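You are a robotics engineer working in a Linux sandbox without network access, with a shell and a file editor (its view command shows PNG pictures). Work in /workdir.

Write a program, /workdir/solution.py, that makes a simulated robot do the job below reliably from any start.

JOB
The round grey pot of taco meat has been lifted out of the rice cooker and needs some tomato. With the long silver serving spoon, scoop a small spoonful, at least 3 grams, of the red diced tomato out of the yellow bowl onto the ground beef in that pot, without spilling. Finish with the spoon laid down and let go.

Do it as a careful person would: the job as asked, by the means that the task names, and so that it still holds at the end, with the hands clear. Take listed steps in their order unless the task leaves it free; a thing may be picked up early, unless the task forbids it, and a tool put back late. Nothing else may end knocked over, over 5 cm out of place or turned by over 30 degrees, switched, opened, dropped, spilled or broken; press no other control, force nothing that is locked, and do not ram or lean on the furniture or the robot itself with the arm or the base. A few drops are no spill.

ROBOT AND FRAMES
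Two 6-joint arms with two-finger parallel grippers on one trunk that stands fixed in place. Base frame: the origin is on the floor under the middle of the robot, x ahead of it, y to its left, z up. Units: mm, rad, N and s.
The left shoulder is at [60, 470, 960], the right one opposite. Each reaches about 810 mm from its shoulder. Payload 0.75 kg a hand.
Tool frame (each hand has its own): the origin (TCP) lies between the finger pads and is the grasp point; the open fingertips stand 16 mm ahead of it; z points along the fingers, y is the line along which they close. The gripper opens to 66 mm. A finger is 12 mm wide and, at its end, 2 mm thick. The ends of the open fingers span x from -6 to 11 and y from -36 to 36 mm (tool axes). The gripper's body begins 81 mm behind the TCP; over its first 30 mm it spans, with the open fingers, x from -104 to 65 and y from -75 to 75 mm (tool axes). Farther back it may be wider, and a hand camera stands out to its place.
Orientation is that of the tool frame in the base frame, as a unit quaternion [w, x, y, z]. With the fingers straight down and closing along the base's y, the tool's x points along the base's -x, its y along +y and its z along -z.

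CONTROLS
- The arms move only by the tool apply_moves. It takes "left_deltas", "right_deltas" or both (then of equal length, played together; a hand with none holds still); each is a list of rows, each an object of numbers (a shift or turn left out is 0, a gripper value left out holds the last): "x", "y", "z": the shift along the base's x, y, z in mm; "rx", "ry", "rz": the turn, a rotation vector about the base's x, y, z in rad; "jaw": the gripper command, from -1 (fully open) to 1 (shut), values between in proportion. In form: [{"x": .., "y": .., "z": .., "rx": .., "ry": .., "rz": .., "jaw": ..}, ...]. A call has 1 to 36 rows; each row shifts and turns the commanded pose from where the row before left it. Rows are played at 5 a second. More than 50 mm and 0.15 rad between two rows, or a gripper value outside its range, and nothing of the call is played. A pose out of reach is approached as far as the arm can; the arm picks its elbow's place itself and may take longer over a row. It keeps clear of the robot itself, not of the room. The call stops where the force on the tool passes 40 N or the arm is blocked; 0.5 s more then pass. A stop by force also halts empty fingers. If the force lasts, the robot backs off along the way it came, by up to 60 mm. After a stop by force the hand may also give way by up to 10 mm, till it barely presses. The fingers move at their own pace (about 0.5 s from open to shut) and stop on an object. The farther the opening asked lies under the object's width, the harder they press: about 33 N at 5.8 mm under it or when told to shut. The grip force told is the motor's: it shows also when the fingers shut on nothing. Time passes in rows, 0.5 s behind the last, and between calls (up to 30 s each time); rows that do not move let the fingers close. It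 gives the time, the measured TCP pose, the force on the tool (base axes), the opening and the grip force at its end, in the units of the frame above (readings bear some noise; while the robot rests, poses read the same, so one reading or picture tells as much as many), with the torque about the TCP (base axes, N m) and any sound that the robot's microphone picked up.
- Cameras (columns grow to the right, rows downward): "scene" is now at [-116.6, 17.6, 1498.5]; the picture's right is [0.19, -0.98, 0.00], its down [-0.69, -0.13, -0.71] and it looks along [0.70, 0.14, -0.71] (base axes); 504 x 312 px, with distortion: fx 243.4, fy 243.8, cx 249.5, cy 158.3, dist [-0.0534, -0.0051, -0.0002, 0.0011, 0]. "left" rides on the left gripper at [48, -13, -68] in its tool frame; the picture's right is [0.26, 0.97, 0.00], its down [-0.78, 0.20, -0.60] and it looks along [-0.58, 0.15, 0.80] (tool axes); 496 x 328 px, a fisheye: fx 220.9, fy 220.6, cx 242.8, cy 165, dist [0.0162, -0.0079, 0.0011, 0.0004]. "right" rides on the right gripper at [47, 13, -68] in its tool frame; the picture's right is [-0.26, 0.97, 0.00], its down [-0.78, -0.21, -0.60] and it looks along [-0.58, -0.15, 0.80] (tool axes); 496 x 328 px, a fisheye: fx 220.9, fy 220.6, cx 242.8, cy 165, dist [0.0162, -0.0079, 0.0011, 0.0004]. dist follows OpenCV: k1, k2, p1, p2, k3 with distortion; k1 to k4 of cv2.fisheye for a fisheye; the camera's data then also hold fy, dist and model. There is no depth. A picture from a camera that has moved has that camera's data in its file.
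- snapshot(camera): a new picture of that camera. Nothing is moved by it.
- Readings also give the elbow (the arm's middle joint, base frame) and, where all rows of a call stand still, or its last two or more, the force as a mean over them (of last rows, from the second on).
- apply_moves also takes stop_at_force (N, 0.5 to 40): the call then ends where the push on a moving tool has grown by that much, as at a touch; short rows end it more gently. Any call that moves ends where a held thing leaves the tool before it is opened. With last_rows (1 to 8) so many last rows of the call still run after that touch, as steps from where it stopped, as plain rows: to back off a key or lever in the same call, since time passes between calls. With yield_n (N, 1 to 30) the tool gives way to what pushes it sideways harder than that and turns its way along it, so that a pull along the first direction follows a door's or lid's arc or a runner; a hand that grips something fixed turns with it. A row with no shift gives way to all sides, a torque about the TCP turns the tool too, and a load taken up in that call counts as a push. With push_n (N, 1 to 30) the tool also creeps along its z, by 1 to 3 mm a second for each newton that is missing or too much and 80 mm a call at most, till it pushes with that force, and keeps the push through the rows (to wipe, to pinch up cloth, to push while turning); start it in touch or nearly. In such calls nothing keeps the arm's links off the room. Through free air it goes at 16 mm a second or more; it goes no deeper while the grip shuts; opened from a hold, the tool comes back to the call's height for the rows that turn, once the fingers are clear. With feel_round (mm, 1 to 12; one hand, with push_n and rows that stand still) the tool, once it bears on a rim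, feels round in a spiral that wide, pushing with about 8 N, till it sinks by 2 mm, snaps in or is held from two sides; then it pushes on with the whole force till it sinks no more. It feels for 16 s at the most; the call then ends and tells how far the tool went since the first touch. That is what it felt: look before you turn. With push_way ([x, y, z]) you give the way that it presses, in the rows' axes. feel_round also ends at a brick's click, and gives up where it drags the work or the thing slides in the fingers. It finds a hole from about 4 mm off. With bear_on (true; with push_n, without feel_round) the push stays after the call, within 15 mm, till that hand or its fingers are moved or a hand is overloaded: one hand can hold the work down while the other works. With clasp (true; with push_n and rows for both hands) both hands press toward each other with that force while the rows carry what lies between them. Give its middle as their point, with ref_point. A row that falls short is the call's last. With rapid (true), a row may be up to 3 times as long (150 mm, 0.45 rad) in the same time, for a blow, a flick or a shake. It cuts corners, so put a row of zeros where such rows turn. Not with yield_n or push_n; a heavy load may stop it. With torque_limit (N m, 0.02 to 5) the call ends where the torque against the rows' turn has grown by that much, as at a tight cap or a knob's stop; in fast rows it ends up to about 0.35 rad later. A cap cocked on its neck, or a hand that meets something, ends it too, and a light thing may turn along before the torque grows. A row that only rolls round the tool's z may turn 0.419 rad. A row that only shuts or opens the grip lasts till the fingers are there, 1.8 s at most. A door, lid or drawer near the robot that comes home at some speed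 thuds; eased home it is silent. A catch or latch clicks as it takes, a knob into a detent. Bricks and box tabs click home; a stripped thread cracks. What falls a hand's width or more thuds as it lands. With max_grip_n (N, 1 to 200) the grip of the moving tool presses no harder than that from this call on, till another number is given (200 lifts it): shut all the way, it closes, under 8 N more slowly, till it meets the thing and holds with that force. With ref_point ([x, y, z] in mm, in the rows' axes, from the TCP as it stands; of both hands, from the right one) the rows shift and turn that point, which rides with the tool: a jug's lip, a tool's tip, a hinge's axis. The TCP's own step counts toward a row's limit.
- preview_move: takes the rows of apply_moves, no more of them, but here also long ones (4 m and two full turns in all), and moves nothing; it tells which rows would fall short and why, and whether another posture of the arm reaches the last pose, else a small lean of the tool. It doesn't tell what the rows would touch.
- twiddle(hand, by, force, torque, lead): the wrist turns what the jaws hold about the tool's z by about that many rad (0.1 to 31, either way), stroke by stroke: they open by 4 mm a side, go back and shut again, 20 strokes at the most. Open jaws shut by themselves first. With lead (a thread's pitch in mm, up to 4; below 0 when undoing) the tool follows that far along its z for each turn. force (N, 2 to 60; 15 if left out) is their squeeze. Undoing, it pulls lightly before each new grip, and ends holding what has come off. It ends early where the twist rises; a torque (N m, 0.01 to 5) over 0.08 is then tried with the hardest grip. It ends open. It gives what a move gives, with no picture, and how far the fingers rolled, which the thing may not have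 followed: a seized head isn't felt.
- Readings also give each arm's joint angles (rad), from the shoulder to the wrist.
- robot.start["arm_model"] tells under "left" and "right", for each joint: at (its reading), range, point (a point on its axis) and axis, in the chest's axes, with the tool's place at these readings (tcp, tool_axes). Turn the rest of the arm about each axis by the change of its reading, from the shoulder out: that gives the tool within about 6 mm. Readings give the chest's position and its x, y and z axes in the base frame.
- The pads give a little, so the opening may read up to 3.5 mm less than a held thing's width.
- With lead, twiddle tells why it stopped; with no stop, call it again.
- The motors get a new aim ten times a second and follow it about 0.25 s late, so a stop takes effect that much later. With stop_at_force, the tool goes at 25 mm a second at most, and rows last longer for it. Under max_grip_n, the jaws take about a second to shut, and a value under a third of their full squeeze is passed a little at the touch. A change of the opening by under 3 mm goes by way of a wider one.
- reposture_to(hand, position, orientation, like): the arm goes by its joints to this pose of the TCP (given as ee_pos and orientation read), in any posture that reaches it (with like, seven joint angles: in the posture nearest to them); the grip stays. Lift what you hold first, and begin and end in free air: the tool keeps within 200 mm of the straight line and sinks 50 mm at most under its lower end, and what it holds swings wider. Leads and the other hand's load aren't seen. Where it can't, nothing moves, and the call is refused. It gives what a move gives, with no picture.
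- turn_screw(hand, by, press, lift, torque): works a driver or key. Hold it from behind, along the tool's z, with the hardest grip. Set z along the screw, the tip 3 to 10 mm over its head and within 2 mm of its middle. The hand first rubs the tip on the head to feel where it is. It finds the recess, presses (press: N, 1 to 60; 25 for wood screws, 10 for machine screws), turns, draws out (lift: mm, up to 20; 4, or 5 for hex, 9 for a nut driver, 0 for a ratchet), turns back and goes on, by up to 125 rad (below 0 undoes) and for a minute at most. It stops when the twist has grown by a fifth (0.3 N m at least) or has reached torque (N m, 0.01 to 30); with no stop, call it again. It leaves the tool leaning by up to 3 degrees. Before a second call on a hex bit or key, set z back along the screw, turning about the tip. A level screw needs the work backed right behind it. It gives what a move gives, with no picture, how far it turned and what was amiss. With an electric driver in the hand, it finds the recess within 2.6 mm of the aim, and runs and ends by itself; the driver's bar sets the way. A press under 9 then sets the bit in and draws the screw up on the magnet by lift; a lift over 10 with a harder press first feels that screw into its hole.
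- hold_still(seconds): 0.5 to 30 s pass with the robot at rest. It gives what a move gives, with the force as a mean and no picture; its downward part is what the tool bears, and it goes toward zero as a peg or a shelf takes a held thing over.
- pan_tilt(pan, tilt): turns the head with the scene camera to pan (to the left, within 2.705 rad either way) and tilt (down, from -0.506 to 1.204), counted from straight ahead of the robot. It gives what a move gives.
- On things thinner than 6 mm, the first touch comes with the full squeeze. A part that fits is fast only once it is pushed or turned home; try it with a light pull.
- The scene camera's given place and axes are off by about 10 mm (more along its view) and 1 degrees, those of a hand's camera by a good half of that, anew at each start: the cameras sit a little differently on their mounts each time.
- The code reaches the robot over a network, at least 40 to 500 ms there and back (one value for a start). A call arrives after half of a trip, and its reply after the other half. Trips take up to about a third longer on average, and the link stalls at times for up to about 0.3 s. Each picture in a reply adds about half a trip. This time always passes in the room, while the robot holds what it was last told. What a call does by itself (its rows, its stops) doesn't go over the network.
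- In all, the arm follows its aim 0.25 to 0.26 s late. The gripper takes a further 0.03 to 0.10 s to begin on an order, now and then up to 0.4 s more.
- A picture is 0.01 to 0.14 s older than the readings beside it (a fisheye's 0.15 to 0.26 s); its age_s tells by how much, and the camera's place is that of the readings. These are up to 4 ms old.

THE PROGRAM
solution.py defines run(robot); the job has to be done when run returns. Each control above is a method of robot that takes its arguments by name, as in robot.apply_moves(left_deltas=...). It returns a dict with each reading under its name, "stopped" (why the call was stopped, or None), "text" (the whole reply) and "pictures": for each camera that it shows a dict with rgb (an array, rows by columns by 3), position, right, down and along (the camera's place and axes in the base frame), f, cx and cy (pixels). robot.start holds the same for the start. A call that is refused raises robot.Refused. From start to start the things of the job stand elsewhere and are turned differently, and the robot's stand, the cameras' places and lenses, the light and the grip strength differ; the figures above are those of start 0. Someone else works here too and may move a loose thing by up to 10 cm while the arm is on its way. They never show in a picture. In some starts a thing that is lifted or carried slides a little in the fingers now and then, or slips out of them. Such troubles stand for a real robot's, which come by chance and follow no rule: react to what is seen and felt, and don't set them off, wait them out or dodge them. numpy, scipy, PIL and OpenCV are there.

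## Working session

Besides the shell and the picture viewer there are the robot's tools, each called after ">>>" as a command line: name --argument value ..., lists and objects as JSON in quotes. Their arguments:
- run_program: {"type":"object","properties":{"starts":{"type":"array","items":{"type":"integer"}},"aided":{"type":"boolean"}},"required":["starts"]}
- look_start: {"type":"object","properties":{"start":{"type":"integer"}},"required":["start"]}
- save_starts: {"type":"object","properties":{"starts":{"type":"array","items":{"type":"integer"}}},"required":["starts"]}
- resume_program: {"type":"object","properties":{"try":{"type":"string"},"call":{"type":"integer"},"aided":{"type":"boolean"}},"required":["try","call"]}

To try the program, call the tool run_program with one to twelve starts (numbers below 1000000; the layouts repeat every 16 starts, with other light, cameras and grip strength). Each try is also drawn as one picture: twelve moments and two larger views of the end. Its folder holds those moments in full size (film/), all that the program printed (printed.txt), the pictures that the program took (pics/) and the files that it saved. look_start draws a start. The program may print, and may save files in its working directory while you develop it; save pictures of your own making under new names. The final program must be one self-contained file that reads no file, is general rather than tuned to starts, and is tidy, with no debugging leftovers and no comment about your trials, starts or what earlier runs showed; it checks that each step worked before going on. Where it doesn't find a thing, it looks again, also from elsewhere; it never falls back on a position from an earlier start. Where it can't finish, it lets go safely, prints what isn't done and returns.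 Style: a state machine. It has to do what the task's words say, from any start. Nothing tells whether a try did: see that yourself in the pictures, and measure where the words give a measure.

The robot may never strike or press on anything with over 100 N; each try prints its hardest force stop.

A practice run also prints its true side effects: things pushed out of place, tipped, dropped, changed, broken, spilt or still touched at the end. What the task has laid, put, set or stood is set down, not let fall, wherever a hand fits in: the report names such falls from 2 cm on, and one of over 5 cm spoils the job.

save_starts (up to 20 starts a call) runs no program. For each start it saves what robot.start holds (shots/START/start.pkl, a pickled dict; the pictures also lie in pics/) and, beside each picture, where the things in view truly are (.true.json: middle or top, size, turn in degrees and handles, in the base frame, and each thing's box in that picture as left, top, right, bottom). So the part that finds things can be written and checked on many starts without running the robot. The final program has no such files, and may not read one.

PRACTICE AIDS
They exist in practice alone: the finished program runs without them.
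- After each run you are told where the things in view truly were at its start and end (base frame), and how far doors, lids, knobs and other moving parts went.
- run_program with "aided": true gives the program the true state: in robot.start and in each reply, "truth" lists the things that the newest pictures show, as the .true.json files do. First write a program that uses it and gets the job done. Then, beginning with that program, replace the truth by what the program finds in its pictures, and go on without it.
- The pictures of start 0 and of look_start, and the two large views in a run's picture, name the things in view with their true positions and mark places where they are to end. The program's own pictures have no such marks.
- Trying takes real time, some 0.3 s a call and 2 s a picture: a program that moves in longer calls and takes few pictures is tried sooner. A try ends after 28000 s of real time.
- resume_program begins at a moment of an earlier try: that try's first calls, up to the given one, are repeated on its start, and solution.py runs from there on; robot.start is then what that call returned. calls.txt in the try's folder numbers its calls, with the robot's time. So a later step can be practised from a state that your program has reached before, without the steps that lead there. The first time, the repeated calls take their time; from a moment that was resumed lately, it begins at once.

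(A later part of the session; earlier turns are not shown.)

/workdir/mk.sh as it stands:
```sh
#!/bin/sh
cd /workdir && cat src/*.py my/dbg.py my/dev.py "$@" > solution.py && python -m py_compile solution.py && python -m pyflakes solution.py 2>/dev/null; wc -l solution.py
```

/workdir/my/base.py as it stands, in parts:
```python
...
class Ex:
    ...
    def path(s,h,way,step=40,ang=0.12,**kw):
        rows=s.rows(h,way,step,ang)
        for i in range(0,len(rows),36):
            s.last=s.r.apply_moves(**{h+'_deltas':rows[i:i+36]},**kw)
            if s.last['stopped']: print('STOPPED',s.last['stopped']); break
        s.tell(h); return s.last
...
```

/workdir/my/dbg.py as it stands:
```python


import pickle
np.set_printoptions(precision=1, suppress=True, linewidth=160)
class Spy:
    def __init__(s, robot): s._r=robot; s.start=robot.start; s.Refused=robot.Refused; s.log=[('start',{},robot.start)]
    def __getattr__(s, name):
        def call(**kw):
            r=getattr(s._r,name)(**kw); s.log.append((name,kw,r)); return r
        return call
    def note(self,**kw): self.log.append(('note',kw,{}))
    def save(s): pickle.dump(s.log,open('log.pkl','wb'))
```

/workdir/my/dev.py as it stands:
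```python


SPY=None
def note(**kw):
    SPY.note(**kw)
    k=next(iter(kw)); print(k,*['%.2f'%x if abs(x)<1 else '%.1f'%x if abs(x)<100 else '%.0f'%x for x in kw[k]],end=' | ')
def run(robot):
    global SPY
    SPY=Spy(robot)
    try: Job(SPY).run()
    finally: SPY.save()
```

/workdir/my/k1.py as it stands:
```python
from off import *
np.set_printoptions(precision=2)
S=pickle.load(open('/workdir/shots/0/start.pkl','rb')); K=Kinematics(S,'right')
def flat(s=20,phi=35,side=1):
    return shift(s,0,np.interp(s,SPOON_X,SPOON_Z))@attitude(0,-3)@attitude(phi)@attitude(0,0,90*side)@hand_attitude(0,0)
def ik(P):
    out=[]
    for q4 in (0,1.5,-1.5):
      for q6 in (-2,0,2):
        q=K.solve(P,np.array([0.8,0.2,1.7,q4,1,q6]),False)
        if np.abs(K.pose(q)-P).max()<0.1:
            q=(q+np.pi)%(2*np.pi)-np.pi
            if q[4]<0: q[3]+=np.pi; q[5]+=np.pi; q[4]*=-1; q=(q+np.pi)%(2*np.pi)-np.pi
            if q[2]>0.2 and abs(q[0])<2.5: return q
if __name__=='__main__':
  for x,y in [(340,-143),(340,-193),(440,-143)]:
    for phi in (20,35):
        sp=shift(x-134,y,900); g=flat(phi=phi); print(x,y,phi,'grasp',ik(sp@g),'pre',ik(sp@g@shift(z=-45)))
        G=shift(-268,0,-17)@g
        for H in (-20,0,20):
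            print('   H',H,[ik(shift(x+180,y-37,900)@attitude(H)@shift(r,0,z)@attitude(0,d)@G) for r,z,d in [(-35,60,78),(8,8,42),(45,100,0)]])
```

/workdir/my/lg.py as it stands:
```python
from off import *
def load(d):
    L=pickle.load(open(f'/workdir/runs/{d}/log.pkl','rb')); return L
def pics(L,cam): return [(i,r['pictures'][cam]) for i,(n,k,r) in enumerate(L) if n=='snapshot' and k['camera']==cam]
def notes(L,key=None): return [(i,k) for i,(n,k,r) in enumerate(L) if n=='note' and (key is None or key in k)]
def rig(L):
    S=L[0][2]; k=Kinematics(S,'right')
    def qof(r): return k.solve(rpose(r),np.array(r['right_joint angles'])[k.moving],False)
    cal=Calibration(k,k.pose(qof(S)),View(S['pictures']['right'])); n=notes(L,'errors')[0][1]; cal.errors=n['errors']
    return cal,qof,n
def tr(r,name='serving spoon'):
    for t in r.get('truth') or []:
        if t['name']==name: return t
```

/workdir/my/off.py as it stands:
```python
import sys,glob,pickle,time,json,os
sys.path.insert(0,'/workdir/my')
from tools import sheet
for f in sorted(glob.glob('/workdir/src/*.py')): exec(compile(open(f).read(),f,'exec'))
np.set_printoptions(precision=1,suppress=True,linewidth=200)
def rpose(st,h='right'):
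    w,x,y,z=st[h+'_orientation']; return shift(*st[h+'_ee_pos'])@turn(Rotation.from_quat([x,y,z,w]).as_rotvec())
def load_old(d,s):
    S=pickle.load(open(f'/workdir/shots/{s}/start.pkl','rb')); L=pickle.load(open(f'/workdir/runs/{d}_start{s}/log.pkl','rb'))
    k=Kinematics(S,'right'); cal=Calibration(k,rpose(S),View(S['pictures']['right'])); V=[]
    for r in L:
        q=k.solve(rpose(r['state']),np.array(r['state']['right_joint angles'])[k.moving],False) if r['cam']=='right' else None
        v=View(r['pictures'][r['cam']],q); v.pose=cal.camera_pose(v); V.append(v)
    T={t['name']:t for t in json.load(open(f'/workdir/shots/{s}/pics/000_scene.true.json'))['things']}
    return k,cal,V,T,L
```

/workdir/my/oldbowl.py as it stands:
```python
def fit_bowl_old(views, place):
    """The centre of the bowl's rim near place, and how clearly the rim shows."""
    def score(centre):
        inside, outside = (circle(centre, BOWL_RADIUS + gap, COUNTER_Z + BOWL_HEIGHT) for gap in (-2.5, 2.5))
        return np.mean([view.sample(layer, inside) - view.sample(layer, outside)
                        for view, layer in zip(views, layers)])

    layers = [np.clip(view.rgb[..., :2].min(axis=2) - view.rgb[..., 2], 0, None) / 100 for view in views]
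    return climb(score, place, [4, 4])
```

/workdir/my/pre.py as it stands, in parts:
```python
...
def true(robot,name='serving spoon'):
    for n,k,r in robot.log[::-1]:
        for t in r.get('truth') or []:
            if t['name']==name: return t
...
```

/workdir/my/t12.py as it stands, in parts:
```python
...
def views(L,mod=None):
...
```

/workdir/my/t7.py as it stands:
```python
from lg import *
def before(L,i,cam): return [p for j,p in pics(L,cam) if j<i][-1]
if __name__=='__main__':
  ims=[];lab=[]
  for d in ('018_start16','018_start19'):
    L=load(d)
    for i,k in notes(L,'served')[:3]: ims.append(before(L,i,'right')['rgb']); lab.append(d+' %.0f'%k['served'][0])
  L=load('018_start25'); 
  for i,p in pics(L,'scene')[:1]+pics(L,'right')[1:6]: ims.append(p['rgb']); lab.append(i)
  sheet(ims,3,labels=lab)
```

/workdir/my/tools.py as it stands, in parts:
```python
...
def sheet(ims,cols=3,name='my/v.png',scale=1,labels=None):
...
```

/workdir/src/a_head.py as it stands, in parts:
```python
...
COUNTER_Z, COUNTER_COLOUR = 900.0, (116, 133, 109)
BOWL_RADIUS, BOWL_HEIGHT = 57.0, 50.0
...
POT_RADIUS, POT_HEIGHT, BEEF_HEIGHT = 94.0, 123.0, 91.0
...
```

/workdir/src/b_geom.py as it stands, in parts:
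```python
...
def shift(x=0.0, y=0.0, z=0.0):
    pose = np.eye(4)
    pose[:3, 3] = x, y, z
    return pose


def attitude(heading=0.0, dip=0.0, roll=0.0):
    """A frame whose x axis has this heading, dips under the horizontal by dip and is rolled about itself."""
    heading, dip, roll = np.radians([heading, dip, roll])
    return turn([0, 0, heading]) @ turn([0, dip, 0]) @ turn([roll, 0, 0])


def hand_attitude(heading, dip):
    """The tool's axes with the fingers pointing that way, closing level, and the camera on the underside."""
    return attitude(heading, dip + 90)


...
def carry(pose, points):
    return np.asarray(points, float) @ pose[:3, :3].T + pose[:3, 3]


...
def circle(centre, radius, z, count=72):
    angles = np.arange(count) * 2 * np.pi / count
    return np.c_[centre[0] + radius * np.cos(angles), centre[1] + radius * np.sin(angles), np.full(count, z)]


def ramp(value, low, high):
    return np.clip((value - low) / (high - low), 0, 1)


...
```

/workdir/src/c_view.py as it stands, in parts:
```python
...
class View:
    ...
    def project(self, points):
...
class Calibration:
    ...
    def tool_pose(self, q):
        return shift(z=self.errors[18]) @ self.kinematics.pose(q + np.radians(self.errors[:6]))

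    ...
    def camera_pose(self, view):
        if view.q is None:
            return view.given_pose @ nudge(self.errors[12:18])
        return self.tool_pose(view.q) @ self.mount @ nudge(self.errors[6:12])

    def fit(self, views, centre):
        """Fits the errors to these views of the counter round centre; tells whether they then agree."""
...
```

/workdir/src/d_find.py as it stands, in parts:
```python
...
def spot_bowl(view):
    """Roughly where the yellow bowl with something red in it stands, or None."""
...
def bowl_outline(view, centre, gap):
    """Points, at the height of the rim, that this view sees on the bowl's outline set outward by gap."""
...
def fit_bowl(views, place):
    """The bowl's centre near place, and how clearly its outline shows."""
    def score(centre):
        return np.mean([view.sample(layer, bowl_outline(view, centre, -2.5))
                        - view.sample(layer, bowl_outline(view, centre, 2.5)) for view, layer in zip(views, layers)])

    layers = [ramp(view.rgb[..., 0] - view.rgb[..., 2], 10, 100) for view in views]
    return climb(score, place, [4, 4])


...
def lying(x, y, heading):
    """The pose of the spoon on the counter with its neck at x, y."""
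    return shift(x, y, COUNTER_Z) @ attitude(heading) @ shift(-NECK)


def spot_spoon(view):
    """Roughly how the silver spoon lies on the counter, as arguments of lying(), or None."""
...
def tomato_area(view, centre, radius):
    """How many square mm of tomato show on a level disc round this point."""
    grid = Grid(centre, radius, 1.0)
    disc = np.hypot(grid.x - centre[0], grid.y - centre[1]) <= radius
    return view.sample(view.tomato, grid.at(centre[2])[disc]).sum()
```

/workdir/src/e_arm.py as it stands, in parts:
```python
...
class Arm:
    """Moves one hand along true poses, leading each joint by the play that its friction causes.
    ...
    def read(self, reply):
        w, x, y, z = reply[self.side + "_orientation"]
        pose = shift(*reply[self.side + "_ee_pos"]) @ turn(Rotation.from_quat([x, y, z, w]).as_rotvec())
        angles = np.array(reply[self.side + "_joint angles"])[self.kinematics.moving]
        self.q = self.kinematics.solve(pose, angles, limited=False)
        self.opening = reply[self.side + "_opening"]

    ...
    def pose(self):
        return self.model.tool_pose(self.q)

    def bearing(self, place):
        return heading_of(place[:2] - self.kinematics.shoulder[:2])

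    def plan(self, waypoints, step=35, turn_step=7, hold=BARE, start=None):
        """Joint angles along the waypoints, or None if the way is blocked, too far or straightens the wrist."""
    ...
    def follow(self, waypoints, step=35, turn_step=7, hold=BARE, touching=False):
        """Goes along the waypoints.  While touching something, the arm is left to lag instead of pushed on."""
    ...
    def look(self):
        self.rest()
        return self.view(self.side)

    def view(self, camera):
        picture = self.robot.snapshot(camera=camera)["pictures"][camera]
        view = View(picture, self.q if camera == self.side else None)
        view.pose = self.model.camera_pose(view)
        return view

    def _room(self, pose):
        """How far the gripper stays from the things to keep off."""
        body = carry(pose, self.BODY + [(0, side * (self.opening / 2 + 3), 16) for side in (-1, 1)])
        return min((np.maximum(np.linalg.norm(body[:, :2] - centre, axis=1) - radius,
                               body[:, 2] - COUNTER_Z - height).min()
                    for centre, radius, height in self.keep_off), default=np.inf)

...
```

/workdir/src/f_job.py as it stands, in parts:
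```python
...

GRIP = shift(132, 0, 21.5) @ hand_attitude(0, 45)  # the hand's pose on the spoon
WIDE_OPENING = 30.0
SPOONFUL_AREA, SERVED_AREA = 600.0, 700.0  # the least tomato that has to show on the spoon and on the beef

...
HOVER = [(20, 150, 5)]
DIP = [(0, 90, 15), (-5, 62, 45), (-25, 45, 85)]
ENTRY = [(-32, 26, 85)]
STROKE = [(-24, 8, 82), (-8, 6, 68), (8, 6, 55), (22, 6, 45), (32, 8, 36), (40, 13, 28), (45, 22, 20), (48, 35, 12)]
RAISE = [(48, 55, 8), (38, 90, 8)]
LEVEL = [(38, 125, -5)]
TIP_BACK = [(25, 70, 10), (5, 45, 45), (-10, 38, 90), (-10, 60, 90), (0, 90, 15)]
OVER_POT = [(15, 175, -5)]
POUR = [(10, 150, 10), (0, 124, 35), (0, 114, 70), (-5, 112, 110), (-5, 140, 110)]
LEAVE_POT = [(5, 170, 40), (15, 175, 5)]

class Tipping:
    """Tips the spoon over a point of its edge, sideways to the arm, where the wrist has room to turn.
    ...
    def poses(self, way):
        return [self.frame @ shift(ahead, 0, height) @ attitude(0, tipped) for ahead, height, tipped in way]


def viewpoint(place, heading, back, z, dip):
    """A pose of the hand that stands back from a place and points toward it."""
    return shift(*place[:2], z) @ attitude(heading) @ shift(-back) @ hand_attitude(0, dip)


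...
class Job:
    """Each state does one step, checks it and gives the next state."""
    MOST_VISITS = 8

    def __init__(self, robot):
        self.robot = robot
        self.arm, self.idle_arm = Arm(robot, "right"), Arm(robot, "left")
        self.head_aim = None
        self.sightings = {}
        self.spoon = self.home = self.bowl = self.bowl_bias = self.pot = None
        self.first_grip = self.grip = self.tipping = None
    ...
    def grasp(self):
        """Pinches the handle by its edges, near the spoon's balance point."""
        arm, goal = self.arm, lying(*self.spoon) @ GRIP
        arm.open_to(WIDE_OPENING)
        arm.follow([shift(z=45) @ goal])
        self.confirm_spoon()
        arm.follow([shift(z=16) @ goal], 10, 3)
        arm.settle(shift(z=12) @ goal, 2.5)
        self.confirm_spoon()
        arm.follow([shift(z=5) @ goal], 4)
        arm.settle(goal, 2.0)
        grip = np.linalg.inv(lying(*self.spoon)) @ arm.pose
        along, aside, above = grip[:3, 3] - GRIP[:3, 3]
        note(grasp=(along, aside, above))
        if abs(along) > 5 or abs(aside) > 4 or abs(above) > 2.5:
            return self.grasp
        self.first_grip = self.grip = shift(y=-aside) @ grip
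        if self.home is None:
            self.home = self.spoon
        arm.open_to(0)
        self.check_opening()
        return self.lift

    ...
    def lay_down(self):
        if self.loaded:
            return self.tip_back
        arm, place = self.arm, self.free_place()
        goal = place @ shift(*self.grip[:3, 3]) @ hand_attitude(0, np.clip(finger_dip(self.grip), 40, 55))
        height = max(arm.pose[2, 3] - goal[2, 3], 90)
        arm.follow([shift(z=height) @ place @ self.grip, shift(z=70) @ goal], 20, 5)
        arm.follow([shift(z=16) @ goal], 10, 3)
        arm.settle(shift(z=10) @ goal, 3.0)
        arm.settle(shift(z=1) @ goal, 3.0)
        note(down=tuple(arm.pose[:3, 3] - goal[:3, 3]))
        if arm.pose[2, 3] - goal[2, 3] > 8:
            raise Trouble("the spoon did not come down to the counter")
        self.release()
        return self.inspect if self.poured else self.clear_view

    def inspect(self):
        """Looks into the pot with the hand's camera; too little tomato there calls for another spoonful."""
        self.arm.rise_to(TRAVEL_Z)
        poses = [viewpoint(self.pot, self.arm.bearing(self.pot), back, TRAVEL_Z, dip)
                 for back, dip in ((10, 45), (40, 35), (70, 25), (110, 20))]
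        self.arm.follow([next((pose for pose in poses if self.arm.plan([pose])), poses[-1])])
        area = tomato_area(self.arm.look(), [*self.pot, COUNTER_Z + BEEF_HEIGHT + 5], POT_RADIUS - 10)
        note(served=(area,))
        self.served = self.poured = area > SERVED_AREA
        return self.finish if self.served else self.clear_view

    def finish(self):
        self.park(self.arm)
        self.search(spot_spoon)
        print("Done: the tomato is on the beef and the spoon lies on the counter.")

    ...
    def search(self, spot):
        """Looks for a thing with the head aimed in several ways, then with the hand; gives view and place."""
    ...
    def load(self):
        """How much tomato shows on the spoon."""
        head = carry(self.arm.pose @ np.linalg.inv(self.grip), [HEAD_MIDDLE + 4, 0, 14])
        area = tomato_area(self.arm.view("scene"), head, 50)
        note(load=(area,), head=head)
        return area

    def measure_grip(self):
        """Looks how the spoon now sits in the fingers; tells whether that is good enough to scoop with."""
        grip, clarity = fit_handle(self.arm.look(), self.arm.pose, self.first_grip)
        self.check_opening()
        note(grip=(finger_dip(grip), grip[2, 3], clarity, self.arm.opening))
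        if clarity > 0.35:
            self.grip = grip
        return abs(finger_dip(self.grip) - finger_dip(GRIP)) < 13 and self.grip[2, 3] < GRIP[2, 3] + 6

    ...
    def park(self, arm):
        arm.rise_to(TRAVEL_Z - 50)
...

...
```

```bash
cd /workdir/my && cat > t13.py <<'EOF'
from t12 import *
def prep(d):
    L=load(d); cal,sc,V=views(L); s=spot_spoon(sc); mid=carry(lying(*s),[134,0,0]); cal.fit([sc]+V,mid); return d,cal.errors
def calibrated(d):
    L=load(d); cal,sc,V=views(L); cal.errors=pickle.load(open('err.pkl','rb'))[d]
    for v in [sc]+V: v.pose=cal.camera_pose(v)
    return L,cal,sc,V
def crop(v,c,pts,half=60,size=300):
    u=v.project(pts); c=v.project(np.array(c,float)); half=np.abs(u-c).max()*1.3; k=size/2/half
    im=cv2.warpAffine(np.clip(v.rgb,0,255).astype(np.uint8),np.array([[k,0,size/2-k*c[0]],[0,k,size/2-k*c[1]]]),(size,size),flags=cv2.INTER_CUBIC)
    for p in (u-c)*k+size/2: cv2.circle(im,tuple(np.round(p).astype(int)),1,(0,0,255),-1)
    return im
if __name__=='__main__':
    if not os.path.exists('err.pkl'):
        with Pool(2) as P: pickle.dump(dict(P.map(prep,U)),open('err.pkl','wb'))
    ims=[]
    for d in ('018_start25','018_start19','016_start11'):
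        L,cal,sc,V=calibrated(d); b=fit_bowl(V[2:-1],spot_bowl(sc))[0]
        for v in [sc]+V[2:6]: ims.append(crop(v,[*b,935],bowl_outline(v,b,0))); print(fit_bowl([v],b)[0]-b,end='')
        print()
    sheet(ims,5)
EOF
OMP_NUM_THREADS=1 python t13.py
```

```text
[ 6.8 -0.5][2.5 0.2][-0.5 -0.2][-2.8  1.8][-0.5  0.5]
[ 1.8 -0.2][ 0.  -0.8][-0.2  0.5][ 3.2 -0.2][-0.5  0.2]
[ 6.2 -1.8][1.2 1. ][-0.8 -0.8][ 1.8 -1. ][-1.2  0.2]
```

View /workdir/my/v.png

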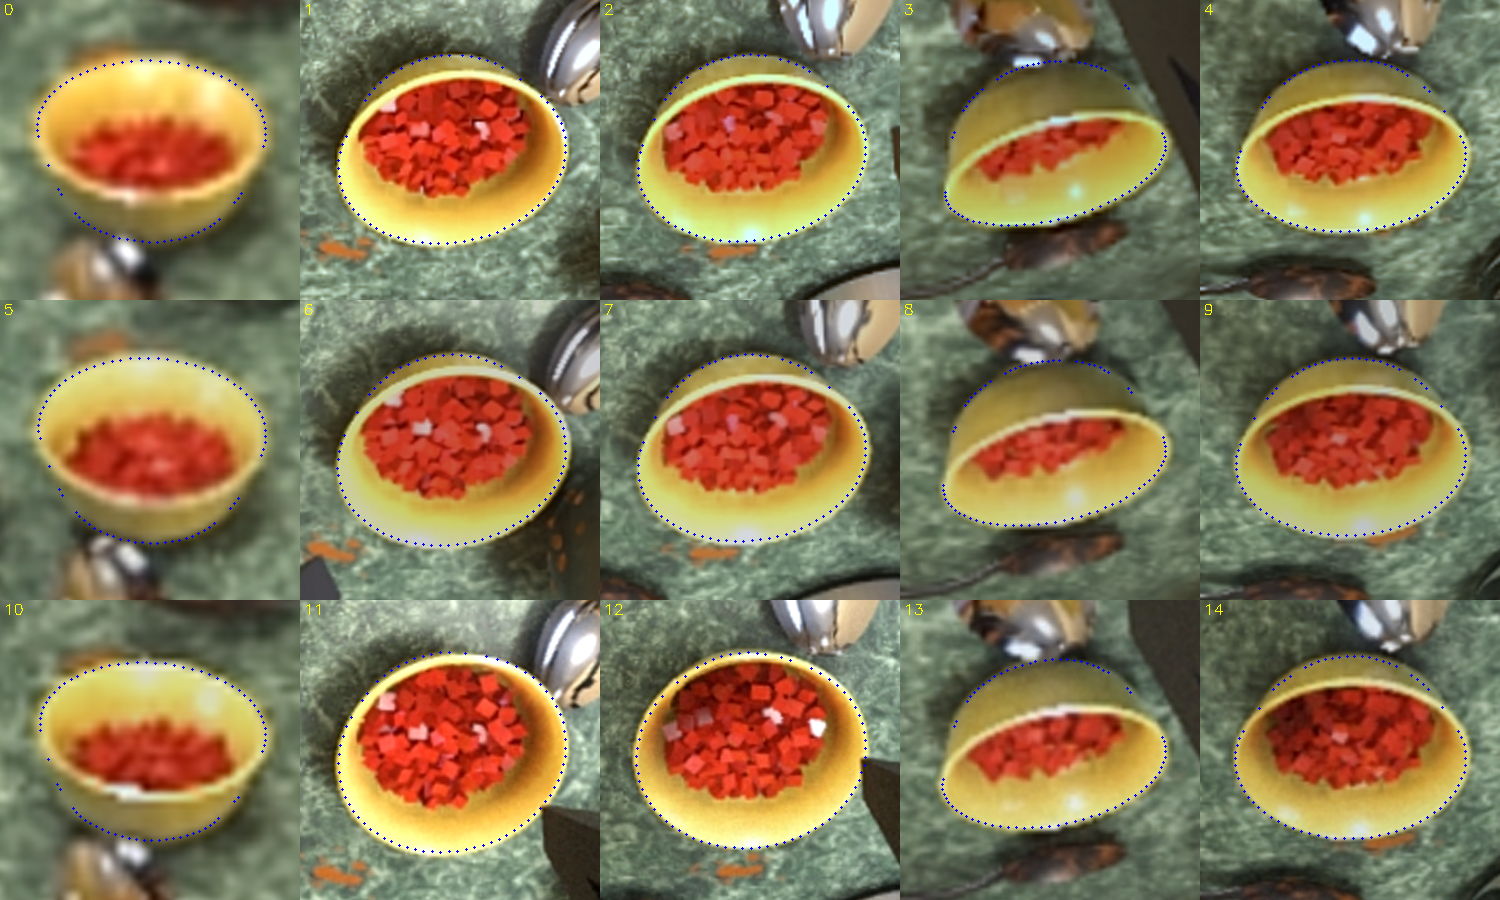

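```bash
cd /workdir && python - <<'EOF'
s=open('/workdir/src/d_find.py').read()
s=s.replace("layers = [ramp(view.rgb[..., 0] - view.rgb[..., 2], 10, 100) for view in views]","layers = [(view.rgb[..., :2].min(axis=2) - view.rgb[..., 2]) / 100 for view in views]")
open('/workdir/src/d_find.py','w').write(s)
s=open('/workdir/src/f_job.py').read()
s=s.replace("GRIP = shift(132, 0, 21.5) @ hand_attitude(0, 45)","GRIP = shift(130, 0, 21) @ hand_attitude(0, 31)")
s=s.replace('''RAISE = [(48, 55, 8), (38, 90, 8)]
LEVEL = [(38, 125, -5)]
''','''RAISE = [(45, 56, 8), (20, 74, 6), (15, 105, -4)]
LEVEL = [(15, 170, -24), (15, 172, -12)]
''')
s=s.replace('''OVER_POT = [(15, 175, -5)]
POUR = [(10, 150, 10), (0, 124, 35), (0, 114, 70), (-5, 112, 110), (-5, 140, 110)]
LEAVE_POT = [(5, 170, 40), (15, 175, 5)]''','''OVER_POT = [(10, 175, -10)]
POUR = [(0, 150, 10), (-10, 124, 35), (-12, 114, 70), (-15, 112, 110), (-15, 140, 110)]
LEAVE_POT = [(0, 170, 40), (10, 180, 0)]''')
a=s.index('    def inspect(self)'); b=s.index('    def finish(self)')
s=s[:a]+s[b:]
s=s.replace('self.inspect if self.poured','self.finish if self.poured')
s=s.replace('''        self.search(spot_spoon)
        print("Done''','''        view, _ = self.search(spot_spoon)
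        note(served=(tomato_area(view, [*self.pot, COUNTER_Z + BEEF_HEIGHT + 5], 75),))
        print("Done''')
s=s.replace("SPOONFUL_AREA, SERVED_AREA = 600.0, 700.0","SPOONFUL_AREA, SERVED_AREA = 200.0, 700.0")
s=s.replace("if clarity > 0.35:\n            self.grip = grip","if clarity > 1.35:\n            self.grip = grip")
s=s.replace("self.first_grip = self.grip = shift(y=-aside) @ grip","self.first_grip = shift(y=-aside) @ grip\n        self.grip = self.first_grip @ attitude(0, -2)")
s=s.replace("MOST_VISITS = 8","MOST_VISITS = 4")
open('/workdir/src/f_job.py','w').write(s)
EOF
cat > my/peek.py <<'EOF'


def peek(job,z):
    L=job.idle_arm
    for bk,dip in ((60,80),(100,70),(140,62),(180,55),(220,50),(260,45)):
        P=viewpoint(job.pot,L.bearing(job.pot),bk,z,dip)
        if L.plan([P]): L.follow([P]); L.look(); job.park(L); return
_pour,_finish=Job.pour,Job.finish
def pour(self): peek(self,1170); return _pour(self)
def finish(self): _finish(self); peek(self,1110)
Job.pour,Job.finish=pour,finish
EOF
./mk.sh my/peek.py; cd my; cat > t14.py <<'EOF'
from t13 import *
for d in U:
    L,cal,sc,V=calibrated(d); b,c=fit_bowl(V[2:-1],spot_bowl(sc)); print(d,round(c,2),*[fit_bowl([v],b)[0]-b for v in [sc]+V[2:6]])
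EOF
python t14.py
```

```text
983 solution.py
013_start0 0.46 [ 5.5 -1.2] [0.  0.8] [-0.5 -0.2] [ 1.8 -2. ] [0.2 0.8]
016_start3 0.47 [ 0.8 -1.5] [0.  0.5] [-0.2  0.5] [ 2.  -1.2] [ 1.  -0.8]
010_start5 0.48 [ 3. -1.] [-0.8  0.2] [ 0.2 -0.8] [ 2.5 -1. ] [1.  0.2]
013_start7 0.46 [ 1.5 -1.2] [-0.2  0.8] [-0.2  0.5] [ 2.  -1.2] [0. 0.]
017_start1 0.43 [ 3.8 -1. ] [-0.2  0. ] [-0.5  0.2] [ 3.8 -1.5] [1.2 0. ]
016_start6 0.43 [ 2.2 -1. ] [-0.2  0.2] [-0.2  0. ] [ 3. -3.] [0.5 0. ]
017_start10 0.51 [ 2.  -1.5] [0.  0.5] [0.  0.2] [ 2.5 -1.5] [ 0.8 -0.2]
016_start8 0.5 [ 1.2 -0.2] [-0.2  0. ] [-0.8  0. ] [ 1.5 -1. ] [ 0.8 -0.5]
016_start11 0.5 [ 4.8 -1.2] [1.8 0.8] [-1.  -0.8] [ 2. -1.] [-1.   0.5]
018_start16 0.39 [3.5 0.5] [-0.2 -0.2] [-0.5  0.5] [ 2.8 -3. ] [1.5 0.5]
018_start19 0.34 [ 2.2 -1. ] [ 0.  -0.5] [-0.2  0.2] [ 3.  -0.5] [-0.5  0.2]
018_start25 0.4 [2.8 0.5] [2.8 0.8] [-0.8  0. ] [-0.5  0.8] [-1.2  0.8]
```

>>> run_program --starts '[16,19,25]' --aided true

```text
start 16: the program ran to its end; ended at 292 s after 239 calls; force stops 0; side effects: none; picture: runs/021_start16/film.png
truly, at the start (base frame, mm): serving spoon middle [440.0, -143.0, 910.0], turned 0.0 degrees; tomato bowl middle [620.0, -180.0, 926.0], turned -90.0 degrees; inner pot middle [596.0, 17.0, 962.0], turned 12.0 degrees
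truly, at the end (base frame, mm): serving spoon middle [438.0, -117.0, 910.0], turned 0.0 degrees; tomato bowl middle [620.0, -180.0, 926.0], turned -90.0 degrees; inner pot middle [596.0, 17.0, 962.0], turned 12.0 degrees; linen drawer middle [546.0, -16.0, 742.0], slid to 0.0 (shut 0.0, open 340.0); lid release button middle [785.0, 30.0, 1028.0], slid to -0.0 (shut 0.0, open 4.0); cooking spoon middle [755.0, -365.0, 915.0], turned 68.0 degrees; small bowl middle [670.0, 445.0, 920.0], turned -90.0 degrees; packet drawer middle [546.0, -439.0, 742.0], slid to 0.0 (shut 0.0, open 340.0)
truly, parts that move: packet drawer slides from 0 (shut) to 340 (open) mm: 0 at the start, 0 to 0 on the way, 0 at the end; linen drawer slides from 0 (shut) to 340 (open) mm: 0 at the start, 0 to 0 on the way, 0 at the end; lid release button slides from 0 (shut) to 4 (open) mm: -0 at the start, -0 to -0 on the way, -0 at the end; rice cooker lid turns from 0 (shut) to 91 (open) degrees: 91 at the start, 91 to 91 on the way, 91 at the end; cook button slides from 0 (shut) to 2 (open) mm: -0 at the start, -0 to -0 on the way, -0 at the end; warm button slides from 0 (shut) to 2 (open) mm: -0 at the start, -0 to -0 on the way, -0 at the end
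survey 0.38 0.42 -4.0 0.25 | confirm -5.5 0.50 0.50 0.37 | confirm -7.5 -0.50 -0.25 0.32 | grasp 0.73 -0.21 1.6 | grip 23.4 21.5 0.17 8.6 | tipping -40.0 0.00 | pot 0.62 2.1 | approach_bowl: the bowl is not to be seen
down 1.1 1.1 2.5 | survey 0.37 0.39 -3.0 -0.75 | confirm -6.5 1.0 0.88 0.35 | confirm 8.0 -1.0 0.00 0.31 | grasp -0.48 -0.51 -0.09 | grip 29.7 20.8 0.19 8.9 | tipping -40.0 0.00 | pot 0.38 0.88 | approach_bowl: the bowl is not to be seen
down -0.81 -0.06 2.7 | survey 0.36 0.39 -2.8 -0.25 | confirm -9.5 1.0 0.50 0.35 | confirm 8.0 -1.0 -0.50 0.32 | grasp 1.3 0.10 0.93 | grip 30.5 21.9 0.25 8.6 | tipping -40.0 0.00 | pot 0.62 1.5 | approach_bowl: the bowl is not to be seen
down -1.4 2.1 1.8 | survey 0.37 0.39 -3.2 -0.50 | confirm -10.5 1.0 0.50 0.35 | confirm 22.8 -3.0 -1.2 0.36 | grasp -0.42 -0.61 -0.33 | grip 31.2 20.7 0.27 8.6 | tipping -40.0 0.00 | pot 0.00 0.25 | approach_bowl: the bowl is not to be seen
down 0.53 -0.08 2.9 | Not done: no spoonful of tomato is seen on the beef.

start 19: the program ran to its end; ended at 365 s after 235 calls; force stops 0; side effects: none; picture: runs/021_start19/film.png
truly, at the start (base frame, mm): serving spoon middle [340.0, -143.0, 910.0], turned 0.0 degrees; tomato bowl middle [520.0, -180.0, 926.0], turned -90.0 degrees; inner pot middle [506.0, 5.0, 962.0], turned 175.0 degrees; cooking spoon middle [655.0, -365.0, 915.0], turned 68.0 degrees; lid release button middle [685.0, 30.0, 1028.0], slid to -0.0 (shut 0.0, open 4.0); black air fryer plug middle [540.0, -638.0, 1062.0], turned 180.0 degrees; linen drawer middle [446.0, -16.0, 742.0], slid to 0.0 (shut 0.0, open 340.0); packet drawer middle [446.0, -439.0, 742.0], slid to 0.0 (shut 0.0, open 340.0)
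truly, at the end (base frame, mm): serving spoon middle [335.0, -116.0, 910.0], turned 20.0 degrees; tomato bowl middle [520.0, -180.0, 926.0], turned -90.0 degrees; inner pot middle [506.0, 5.0, 962.0], turned 175.0 degrees; linen drawer middle [446.0, -16.0, 742.0], slid to 0.0 (shut 0.0, open 340.0); small bowl middle [570.0, 445.0, 920.0], turned -90.0 degrees; lid release button middle [685.0, 30.0, 1028.0], slid to -0.0 (shut 0.0, open 4.0); taco shell middle [602.0, 573.0, 932.0], turned 4.0 degrees; cooking spoon middle [655.0, -365.0, 915.0], turned 68.0 degrees; utensil drawer middle [446.0, 406.0, 742.0], slid to 0.0 (shut 0.0, open 340.0); packet drawer middle [446.0, -439.0, 742.0], slid to 0.0 (shut 0.0, open 340.0)
truly, parts that move: lid release button slides from 0 (shut) to 4 (open) mm: -0 at the start, -0 to -0 on the way, -0 at the end; linen drawer slides from 0 (shut) to 340 (open) mm: 0 at the start, 0 to 0 on the way, 0 at the end; packet drawer slides from 0 (shut) to 340 (open) mm: 0 at the start, 0 to 0 on the way, 0 at the end; utensil drawer slides from 0 (shut) to 340 (open) mm: 0 at the start, 0 to 0 on the way, 0 at the end; cook button slides from 0 (shut) to 2 (open) mm: -0 at the start, -0 to -0 on the way, -0 at the end; warm button slides from 0 (shut) to 2 (open) mm: -0 at the start, -0 to -0 on the way, -0 at the end
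survey 0.37 0.49 -1.8 0.50 | confirm -3.5 0.25 0.50 0.34 | confirm -21.5 0.50 -1.0 0.29 | grasp -0.49 0.18 -0.35 | grip 20.6 20.8 0.47 9.0 | tipping -30.0 0.00 | pot 0.25 0.88 | approach_bowl: the bowl is not to be seen
down 1.2 0.45 3.0 | survey 0.25 0.53 -0.50 0.50 | confirm -1.2 0.25 -1.1 0.31 | confirm 6.0 0.00 -1.2 0.30 | grasp -0.55 -0.54 0.28 | grip 24.9 20.8 0.32 9.2 | tipping -30.0 0.00 | pot 0.00 0.25 | approach_bowl: the bowl is not to be seen
down -0.48 0.28 1.1 | survey 0.28 0.38 -1.2 0.00 | confirm 9.2 -3.2 0.00 0.07 | confirm 15.8 14.5 0.38 0.33 | grasp 0.28 -0.16 -1.7 | lift: the spoon is not held by the edges of its handle
down 0.19 -0.14 -1.9 | survey 0.26 0.50 -1.5 0.75 | confirm 0.00 0.00 0.00 0.20 | confirm -10.8 0.25 0.50 0.31 | grasp -0.04 0.21 -0.50 | grip 19.1 19.6 0.36 8.8 | tipping -30.0 0.00 | pot 0.62 2.8 | approach_bowl: the bowl is not to be seen
down 1.2 0.22 3.3 | Not done: no spoonful of tomato is seen on the beef.

start 25: the program ran to its end; ended at 375 s after 241 calls; force stops 0; side effects: none; picture: runs/021_start25/film.png
truly, at the start (base frame, mm): serving spoon middle [440.0, -143.0, 910.0], turned 0.0 degrees; tomato bowl middle [620.0, -180.0, 926.0], turned -90.0 degrees; inner pot middle [604.0, 61.0, 962.0], turned 86.0 degrees
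truly, at the end (base frame, mm): serving spoon middle [436.0, -117.0, 910.0], turned 0.0 degrees; tomato bowl middle [620.0, -180.0, 926.0], turned -90.0 degrees; inner pot middle [604.0, 61.0, 962.0], turned 86.0 degrees; linen drawer middle [546.0, -16.0, 742.0], slid to 0.0 (shut 0.0, open 340.0); lid release button middle [785.0, 30.0, 1028.0], slid to -0.0 (shut 0.0, open 4.0); cooking spoon middle [755.0, -365.0, 915.0], turned 68.0 degrees; packet drawer middle [546.0, -439.0, 742.0], slid to 0.0 (shut 0.0, open 340.0); small bowl middle [670.0, 445.0, 920.0], turned -90.0 degrees
truly, parts that move: linen drawer slides from 0 (shut) to 340 (open) mm: 0 at the start, 0 to 0 on the way, 0 at the end; packet drawer slides from 0 (shut) to 340 (open) mm: 0 at the start, 0 to 0 on the way, 0 at the end; warm button slides from 0 (shut) to 2 (open) mm: -0 at the start, -0 to -0 on the way, -0 at the end; lid release button slides from 0 (shut) to 4 (open) mm: -0 at the start, -0 to -0 on the way, -0 at the end; cook button slides from 0 (shut) to 2 (open) mm: -0 at the start, -0 to -0 on the way, -0 at the end; rice cooker lid turns from 0 (shut) to 91 (open) degrees: 91 at the start, 91 to 91 on the way, 91 at the end
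survey 0.40 0.38 -3.0 -1.2 | confirm -6.0 1.0 -0.38 0.36 | confirm -2.5 -0.75 -0.50 0.28 | grasp 0.06 -0.61 -0.84 | grip 30.1 20.1 0.25 8.9 | tipping -30.0 0.00 | pot 0.00 1.2 | approach_bowl: the bowl is not to be seen
down 0.27 0.01 2.6 | survey 0.36 0.38 -2.8 -0.25 | confirm -8.8 0.50 0.12 0.36 | confirm 20.2 -1.2 -0.38 0.27 | grasp -0.45 0.55 1.7 | grip 14.8 21.4 0.27 8.9 | tipping -30.0 0.00 | pot 0.00 1.5 | approach_bowl: the bowl is not to be seen
down -0.51 1.4 1.7 | survey 0.37 0.38 -2.2 -1.2 | confirm -5.8 0.25 0.62 0.36 | confirm 5.8 -1.8 -0.50 0.26 | grasp 0.33 -0.06 1.4 | grip 13.2 20.9 0.24 8.5 | tipping -30.0 0.00 | pot 0.00 1.5 | approach_bowl: the bowl is not to be seen
down -0.09 0.63 2.1 | survey 0.33 0.38 -3.8 0.25 | confirm -7.0 -0.25 -0.25 0.34 | confirm 4.5 -2.8 -1.0 0.29 | grasp -0.24 -0.06 -1.5 | grip 15.7 18.3 0.28 8.5 | tipping -30.0 0.00 | pot 0.00 1.5 | approach_bowl: the bowl is not to be seen
down -1.2 2.5 1.6 | Not done: no spoonful of tomato is seen on the beef.
```

```bash
cd /workdir/my && cat > t15.py <<'EOF'
from t7 import *
def pitchlog(d,every=2.0):
  L=load(d); cal,qof,n=rig(L); last=None
  for i,(nm,k,r) in enumerate(L):
    t=tr(r)
    if nm=='note' and 'errors' in k: cal.errors=k['errors']; last=None; print()
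    if nm in('apply_moves','hold_still') and t and 1<r['right_opening']<14:
        P=cal.tool_pose(qof(r)); g=P@np.linalg.inv(GRIP); G=np.linalg.inv(g); c,h=carry(G,t['centre']),carry(G,t['handles'][0])
        pit=np.degrees(np.arctan2(h[2]-c[2]+1,c[0]-h[0]))
        if last is None or abs(pit-last)>every: print(f"{i}:{r['time_s']:.0f}s z{P[2,3]-900:.0f} th{-np.degrees(np.arcsin(g[2,0])):.0f} p{pit:.0f} x{c[0]:.0f} z{c[2]:.0f} o{r['right_opening']}",end=' | '); last=pit
def moves(d):
  L=load(d); last={}
  for i,(nm,k,r) in enumerate(L):
    for t in r.get('truth') or []:
        c=np.r_[t['centre'],t.get('yaw',0)]
        if t['name'] in last and np.abs(c-last[t['name']]).max()>4 and (t['name']!='serving spoon' or r.get('right_opening',0)>20): print(i,nm,r['time_s'],t['name'],last[t['name']],c,r.get('right_ee_pos'))
        last[t['name']]=c
if __name__=='__main__':
  for d in sys.argv[1:]: print(d,end=' '); pitchlog(d); print(); moves(d)
EOF
python t15.py 021_start19 021_start16 021_start25
cat > k5.py <<'EOF'
from k1 import *
class Rb: start=S
R=Arm(Rb,'right'); R.opening=9
LAY=[]
for s in range(16):
    T={}
    for c in ('scene','left','right'): T.update({t['name']:t for t in json.load(open(f'/workdir/shots/{s}/pics/000_{c}.true.json'))['things']})
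    LAY.append([np.array(T[n]['centre'][:2]) for n in ('serving spoon','tomato bowl','inner pot')])
def test(c,psi,path,near=0,pitch=-2):
    t=Tipping(c,R.bearing(c),psi,near); hold=t.edge@GRIP@attitude(0,pitch); P=t.poses(path); q=ik(P[0]@hold)
    if q is None: return 'none'
    ko=R.keep_off; R.keep_off=[]; Q=R.plan(P,hold=hold,start=q); R.keep_off=ko
    if Q is None: return 'none'
    Q=np.array(Q); return 'el%.2f w%.2f-%.2f room%.0f'%(Q[:,2].min(),Q[:,4].min(),Q[:,4].max(),min(R._room(K.pose(q)) for q in Q))
if __name__=='__main__':
    for s,b,p in LAY:
        R.keep_off=[(p,POT_RADIUS,POT_HEIGHT),(b,BOWL_RADIUS,BOWL_HEIGHT)]
        SC=HOVER+DIP+ENTRY+STROKE+RAISE+LEVEL; PO=OVER_POT+POUR+LEAVE_POT
        print(b,p,'| scoop',test(b,30,SC,-12),test(b,20,SC,-12),'| pour',test(p,65,PO,-12),'|',test(p,75,PO,-12))
EOF
python k5.py
cat > t16.py <<'EOF'
from t7 import *
import glob
ims=[cv2.imread(f)[...,::-1] for f in sorted(glob.glob('/workdir/runs/018_start16/film/*'))[1:2]+sorted(glob.glob('/workdir/runs/017_start1/film/*'))[4:9]]
print(ims[0].shape); h,w=ims[0].shape[:2]
sheet([i[:h*2//3,w//3:w*5//6] for i in ims],3,scale=500/(w/2))
EOF
python t16.py
```

```text
021_start19 
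42:60s z20 th-0 p0 x140 z11 o9.0 | 43:64s z110 th0 p4 x140 z12 o9.0 | 62:82s z191 th2 p7 x143 z11 o9.0 | 64:87s z38 th8 p2 x140 z13 o9.0 | 65:89s z29 th9 p-3 x140 z12 o9.0 | 66:90s z24 th9 p-6 x140 z12 o9.0 | 
112:154s z21 th-0 p0 x142 z10 o9.2 | 113:157s z111 th0 p4 x142 z11 o9.2 | 134:181s z38 th9 p2 x142 z11 o9.2 | 135:183s z30 th9 p-3 x142 z11 o9.2 | 136:184s z22 th9 p-7 x142 z11 o9.2 | 
182:248s z18 th1 p1 x169 z14 o10.8 | 184:253s z109 th1 p4 x169 z14 o1.9 | 185:255s z190 th1 p13 x168 z10 o1.9 | 187:260s z38 th9 p-7 x168 z19 o1.9 | 188:261s z29 th9 p-12 x167 z21 o1.9 | 
235:328s z20 th0 p1 x141 z12 o8.8 | 241:335s z163 th1 p-3 x145 z12 o1.9 | 257:355s z39 th9 p-6 x142 z13 o1.9 | 258:356s z30 th9 p-12 x141 z14 o1.9 | 
71 apply_moves 97.5 taco shell [602. 573. 932.   4.] [602. 645. 932.   1.] [335.7, -102.4, 1107.9]
72 apply_moves 100.4 taco shell [602. 645. 932.   1.] [602. 573. 932.   4.] [309.3, -408.1, 1152.8]
72 apply_moves 100.4 taco shell [602. 573. 932.   4.] [602. 645. 932.   1.] [309.3, -408.1, 1152.8]
73 pan_tilt 102.0 taco shell [602. 645. 932.   1.] [602. 573. 932.   4.] [309.4, -409.3, 1153.1]
73 pan_tilt 102.0 taco shell [602. 573. 932.   4.] [602. 645. 932.   1.] [309.4, -409.3, 1153.1]
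74 hold_still 103.4 taco shell [602. 645. 932.   1.] [602. 573. 932.   4.] [309.5, -409.3, 1153.4]
74 hold_still 103.4 taco shell [602. 573. 932.   4.] [602. 645. 932.   1.] [309.5, -409.3, 1153.4]
[ 620. -180.] [596.  17.] | scoop el0.78 w1.09-1.54 room13 none | pour el1.00 w0.61-0.96 room31 | el1.19 w0.41-0.91 room23
[ 520. -180.] [501.   8.] | scoop el1.34 w0.94-1.59 room13 el1.00 w1.22-1.74 room13 | pour el1.43 w0.48-0.99 room31 | el1.57 w0.29-0.99 room23
[ 570. -180.] [545.  43.] | scoop el1.11 w1.00-1.56 room13 el0.62 w1.31-1.72 room13 | pour el1.13 w0.57-0.96 room31 | el1.30 w0.37-0.93 room23
[ 520. -180.] [506.   5.] | scoop el1.34 w0.94-1.59 room13 el1.00 w1.22-1.74 room13 | pour el1.42 w0.48-0.99 room31 | el1.56 w0.29-0.99 room23
[ 620. -230.] [612.  31.] | scoop el0.95 w1.04-1.55 room13 none | pour el0.83 w0.66-0.96 room31 | el1.05 w0.45-0.89 room23
[ 620. -180.] [612.  15.] | scoop el0.78 w1.09-1.54 room13 none | pour el0.92 w0.63-0.96 room31 | el1.12 w0.43-0.90 room23
[ 570. -230.] [550. -30.] | scoop el1.24 w0.96-1.57 room13 el0.85 w1.26-1.73 room13 | pour el1.39 w0.49-0.99 room31 | el1.53 w0.30-0.98 room23
[ 520. -180.] [506.   5.] | scoop el1.34 w0.94-1.59 room13 el1.00 w1.22-1.74 room13 | pour el1.42 w0.48-0.99 room31 | el1.56 w0.29-0.99 room23
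[ 520. -180.] [507.  12.] | scoop el1.34 w0.94-1.59 room13 el1.00 w1.22-1.74 room13 | pour el1.39 w0.49-0.99 room31 | el1.54 w0.30-0.98 room23
[ 620. -180.] [604.  61.] | scoop el0.78 w1.09-1.54 room13 none | pour el0.68 w0.71-0.96 room31 | el0.94 w0.49-0.88 room23
[ 570. -180.] [564.  47.] | scoop el1.11 w1.00-1.56 room13 el0.62 w1.31-1.72 room13 | pour el1.02 w0.60-0.96 room31 | el1.20 w0.40-0.91 room23
[ 620. -230.] [602.   6.] | scoop el0.95 w1.04-1.55 room13 none | pour el1.02 w0.60-0.96 room31 | el1.21 w0.40-0.92 room23
[ 620. -180.] [598.  48.] | scoop el0.78 w1.09-1.54 room13 none | pour el0.82 w0.67-0.96 room31 | el1.04 w0.46-0.89 room23
[ 520. -180.] [510.  31.] | scoop el1.34 w0.94-1.59 room13 el1.00 w1.22-1.74 room13 | pour el1.31 w0.51-0.98 room31 | el1.46 w0.32-0.97 room23
[ 620. -180.] [596.  29.] | scoop el0.78 w1.09-1.54 room13 none | pour el0.94 w0.63-0.96 room31 | el1.14 w0.42-0.90 room23
[ 570. -230.] [561. -33.] | scoop el1.24 w0.96-1.57 room13 el0.85 w1.26-1.73 room13 | pour el1.36 w0.50-0.98 room31 | el1.50 w0.31-0.98 room23
(400, 640, 3)Traceback (most recent call last):
  File "/workdir/my/t15.py", line 19, in <module>
    for d in sys.argv[1:]: print(d,end=' '); pitchlog(d); print(); moves(d)
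                                                                   ~~~~~^^^
  File "/workdir/my/t15.py", line 16, in moves
    if t['name'] in last and np.abs(c-last[t['name']]).max()>4 and (t['name']!='serving spoon' or r.get('right_opening',0)>20): print(i,nm,r['time_s'],t['name'],last[t['name']],c,r.get('right_ee_pos'))
                                                                                                                                           ~^^^^^^^^^^
KeyError: 'time_s'
```

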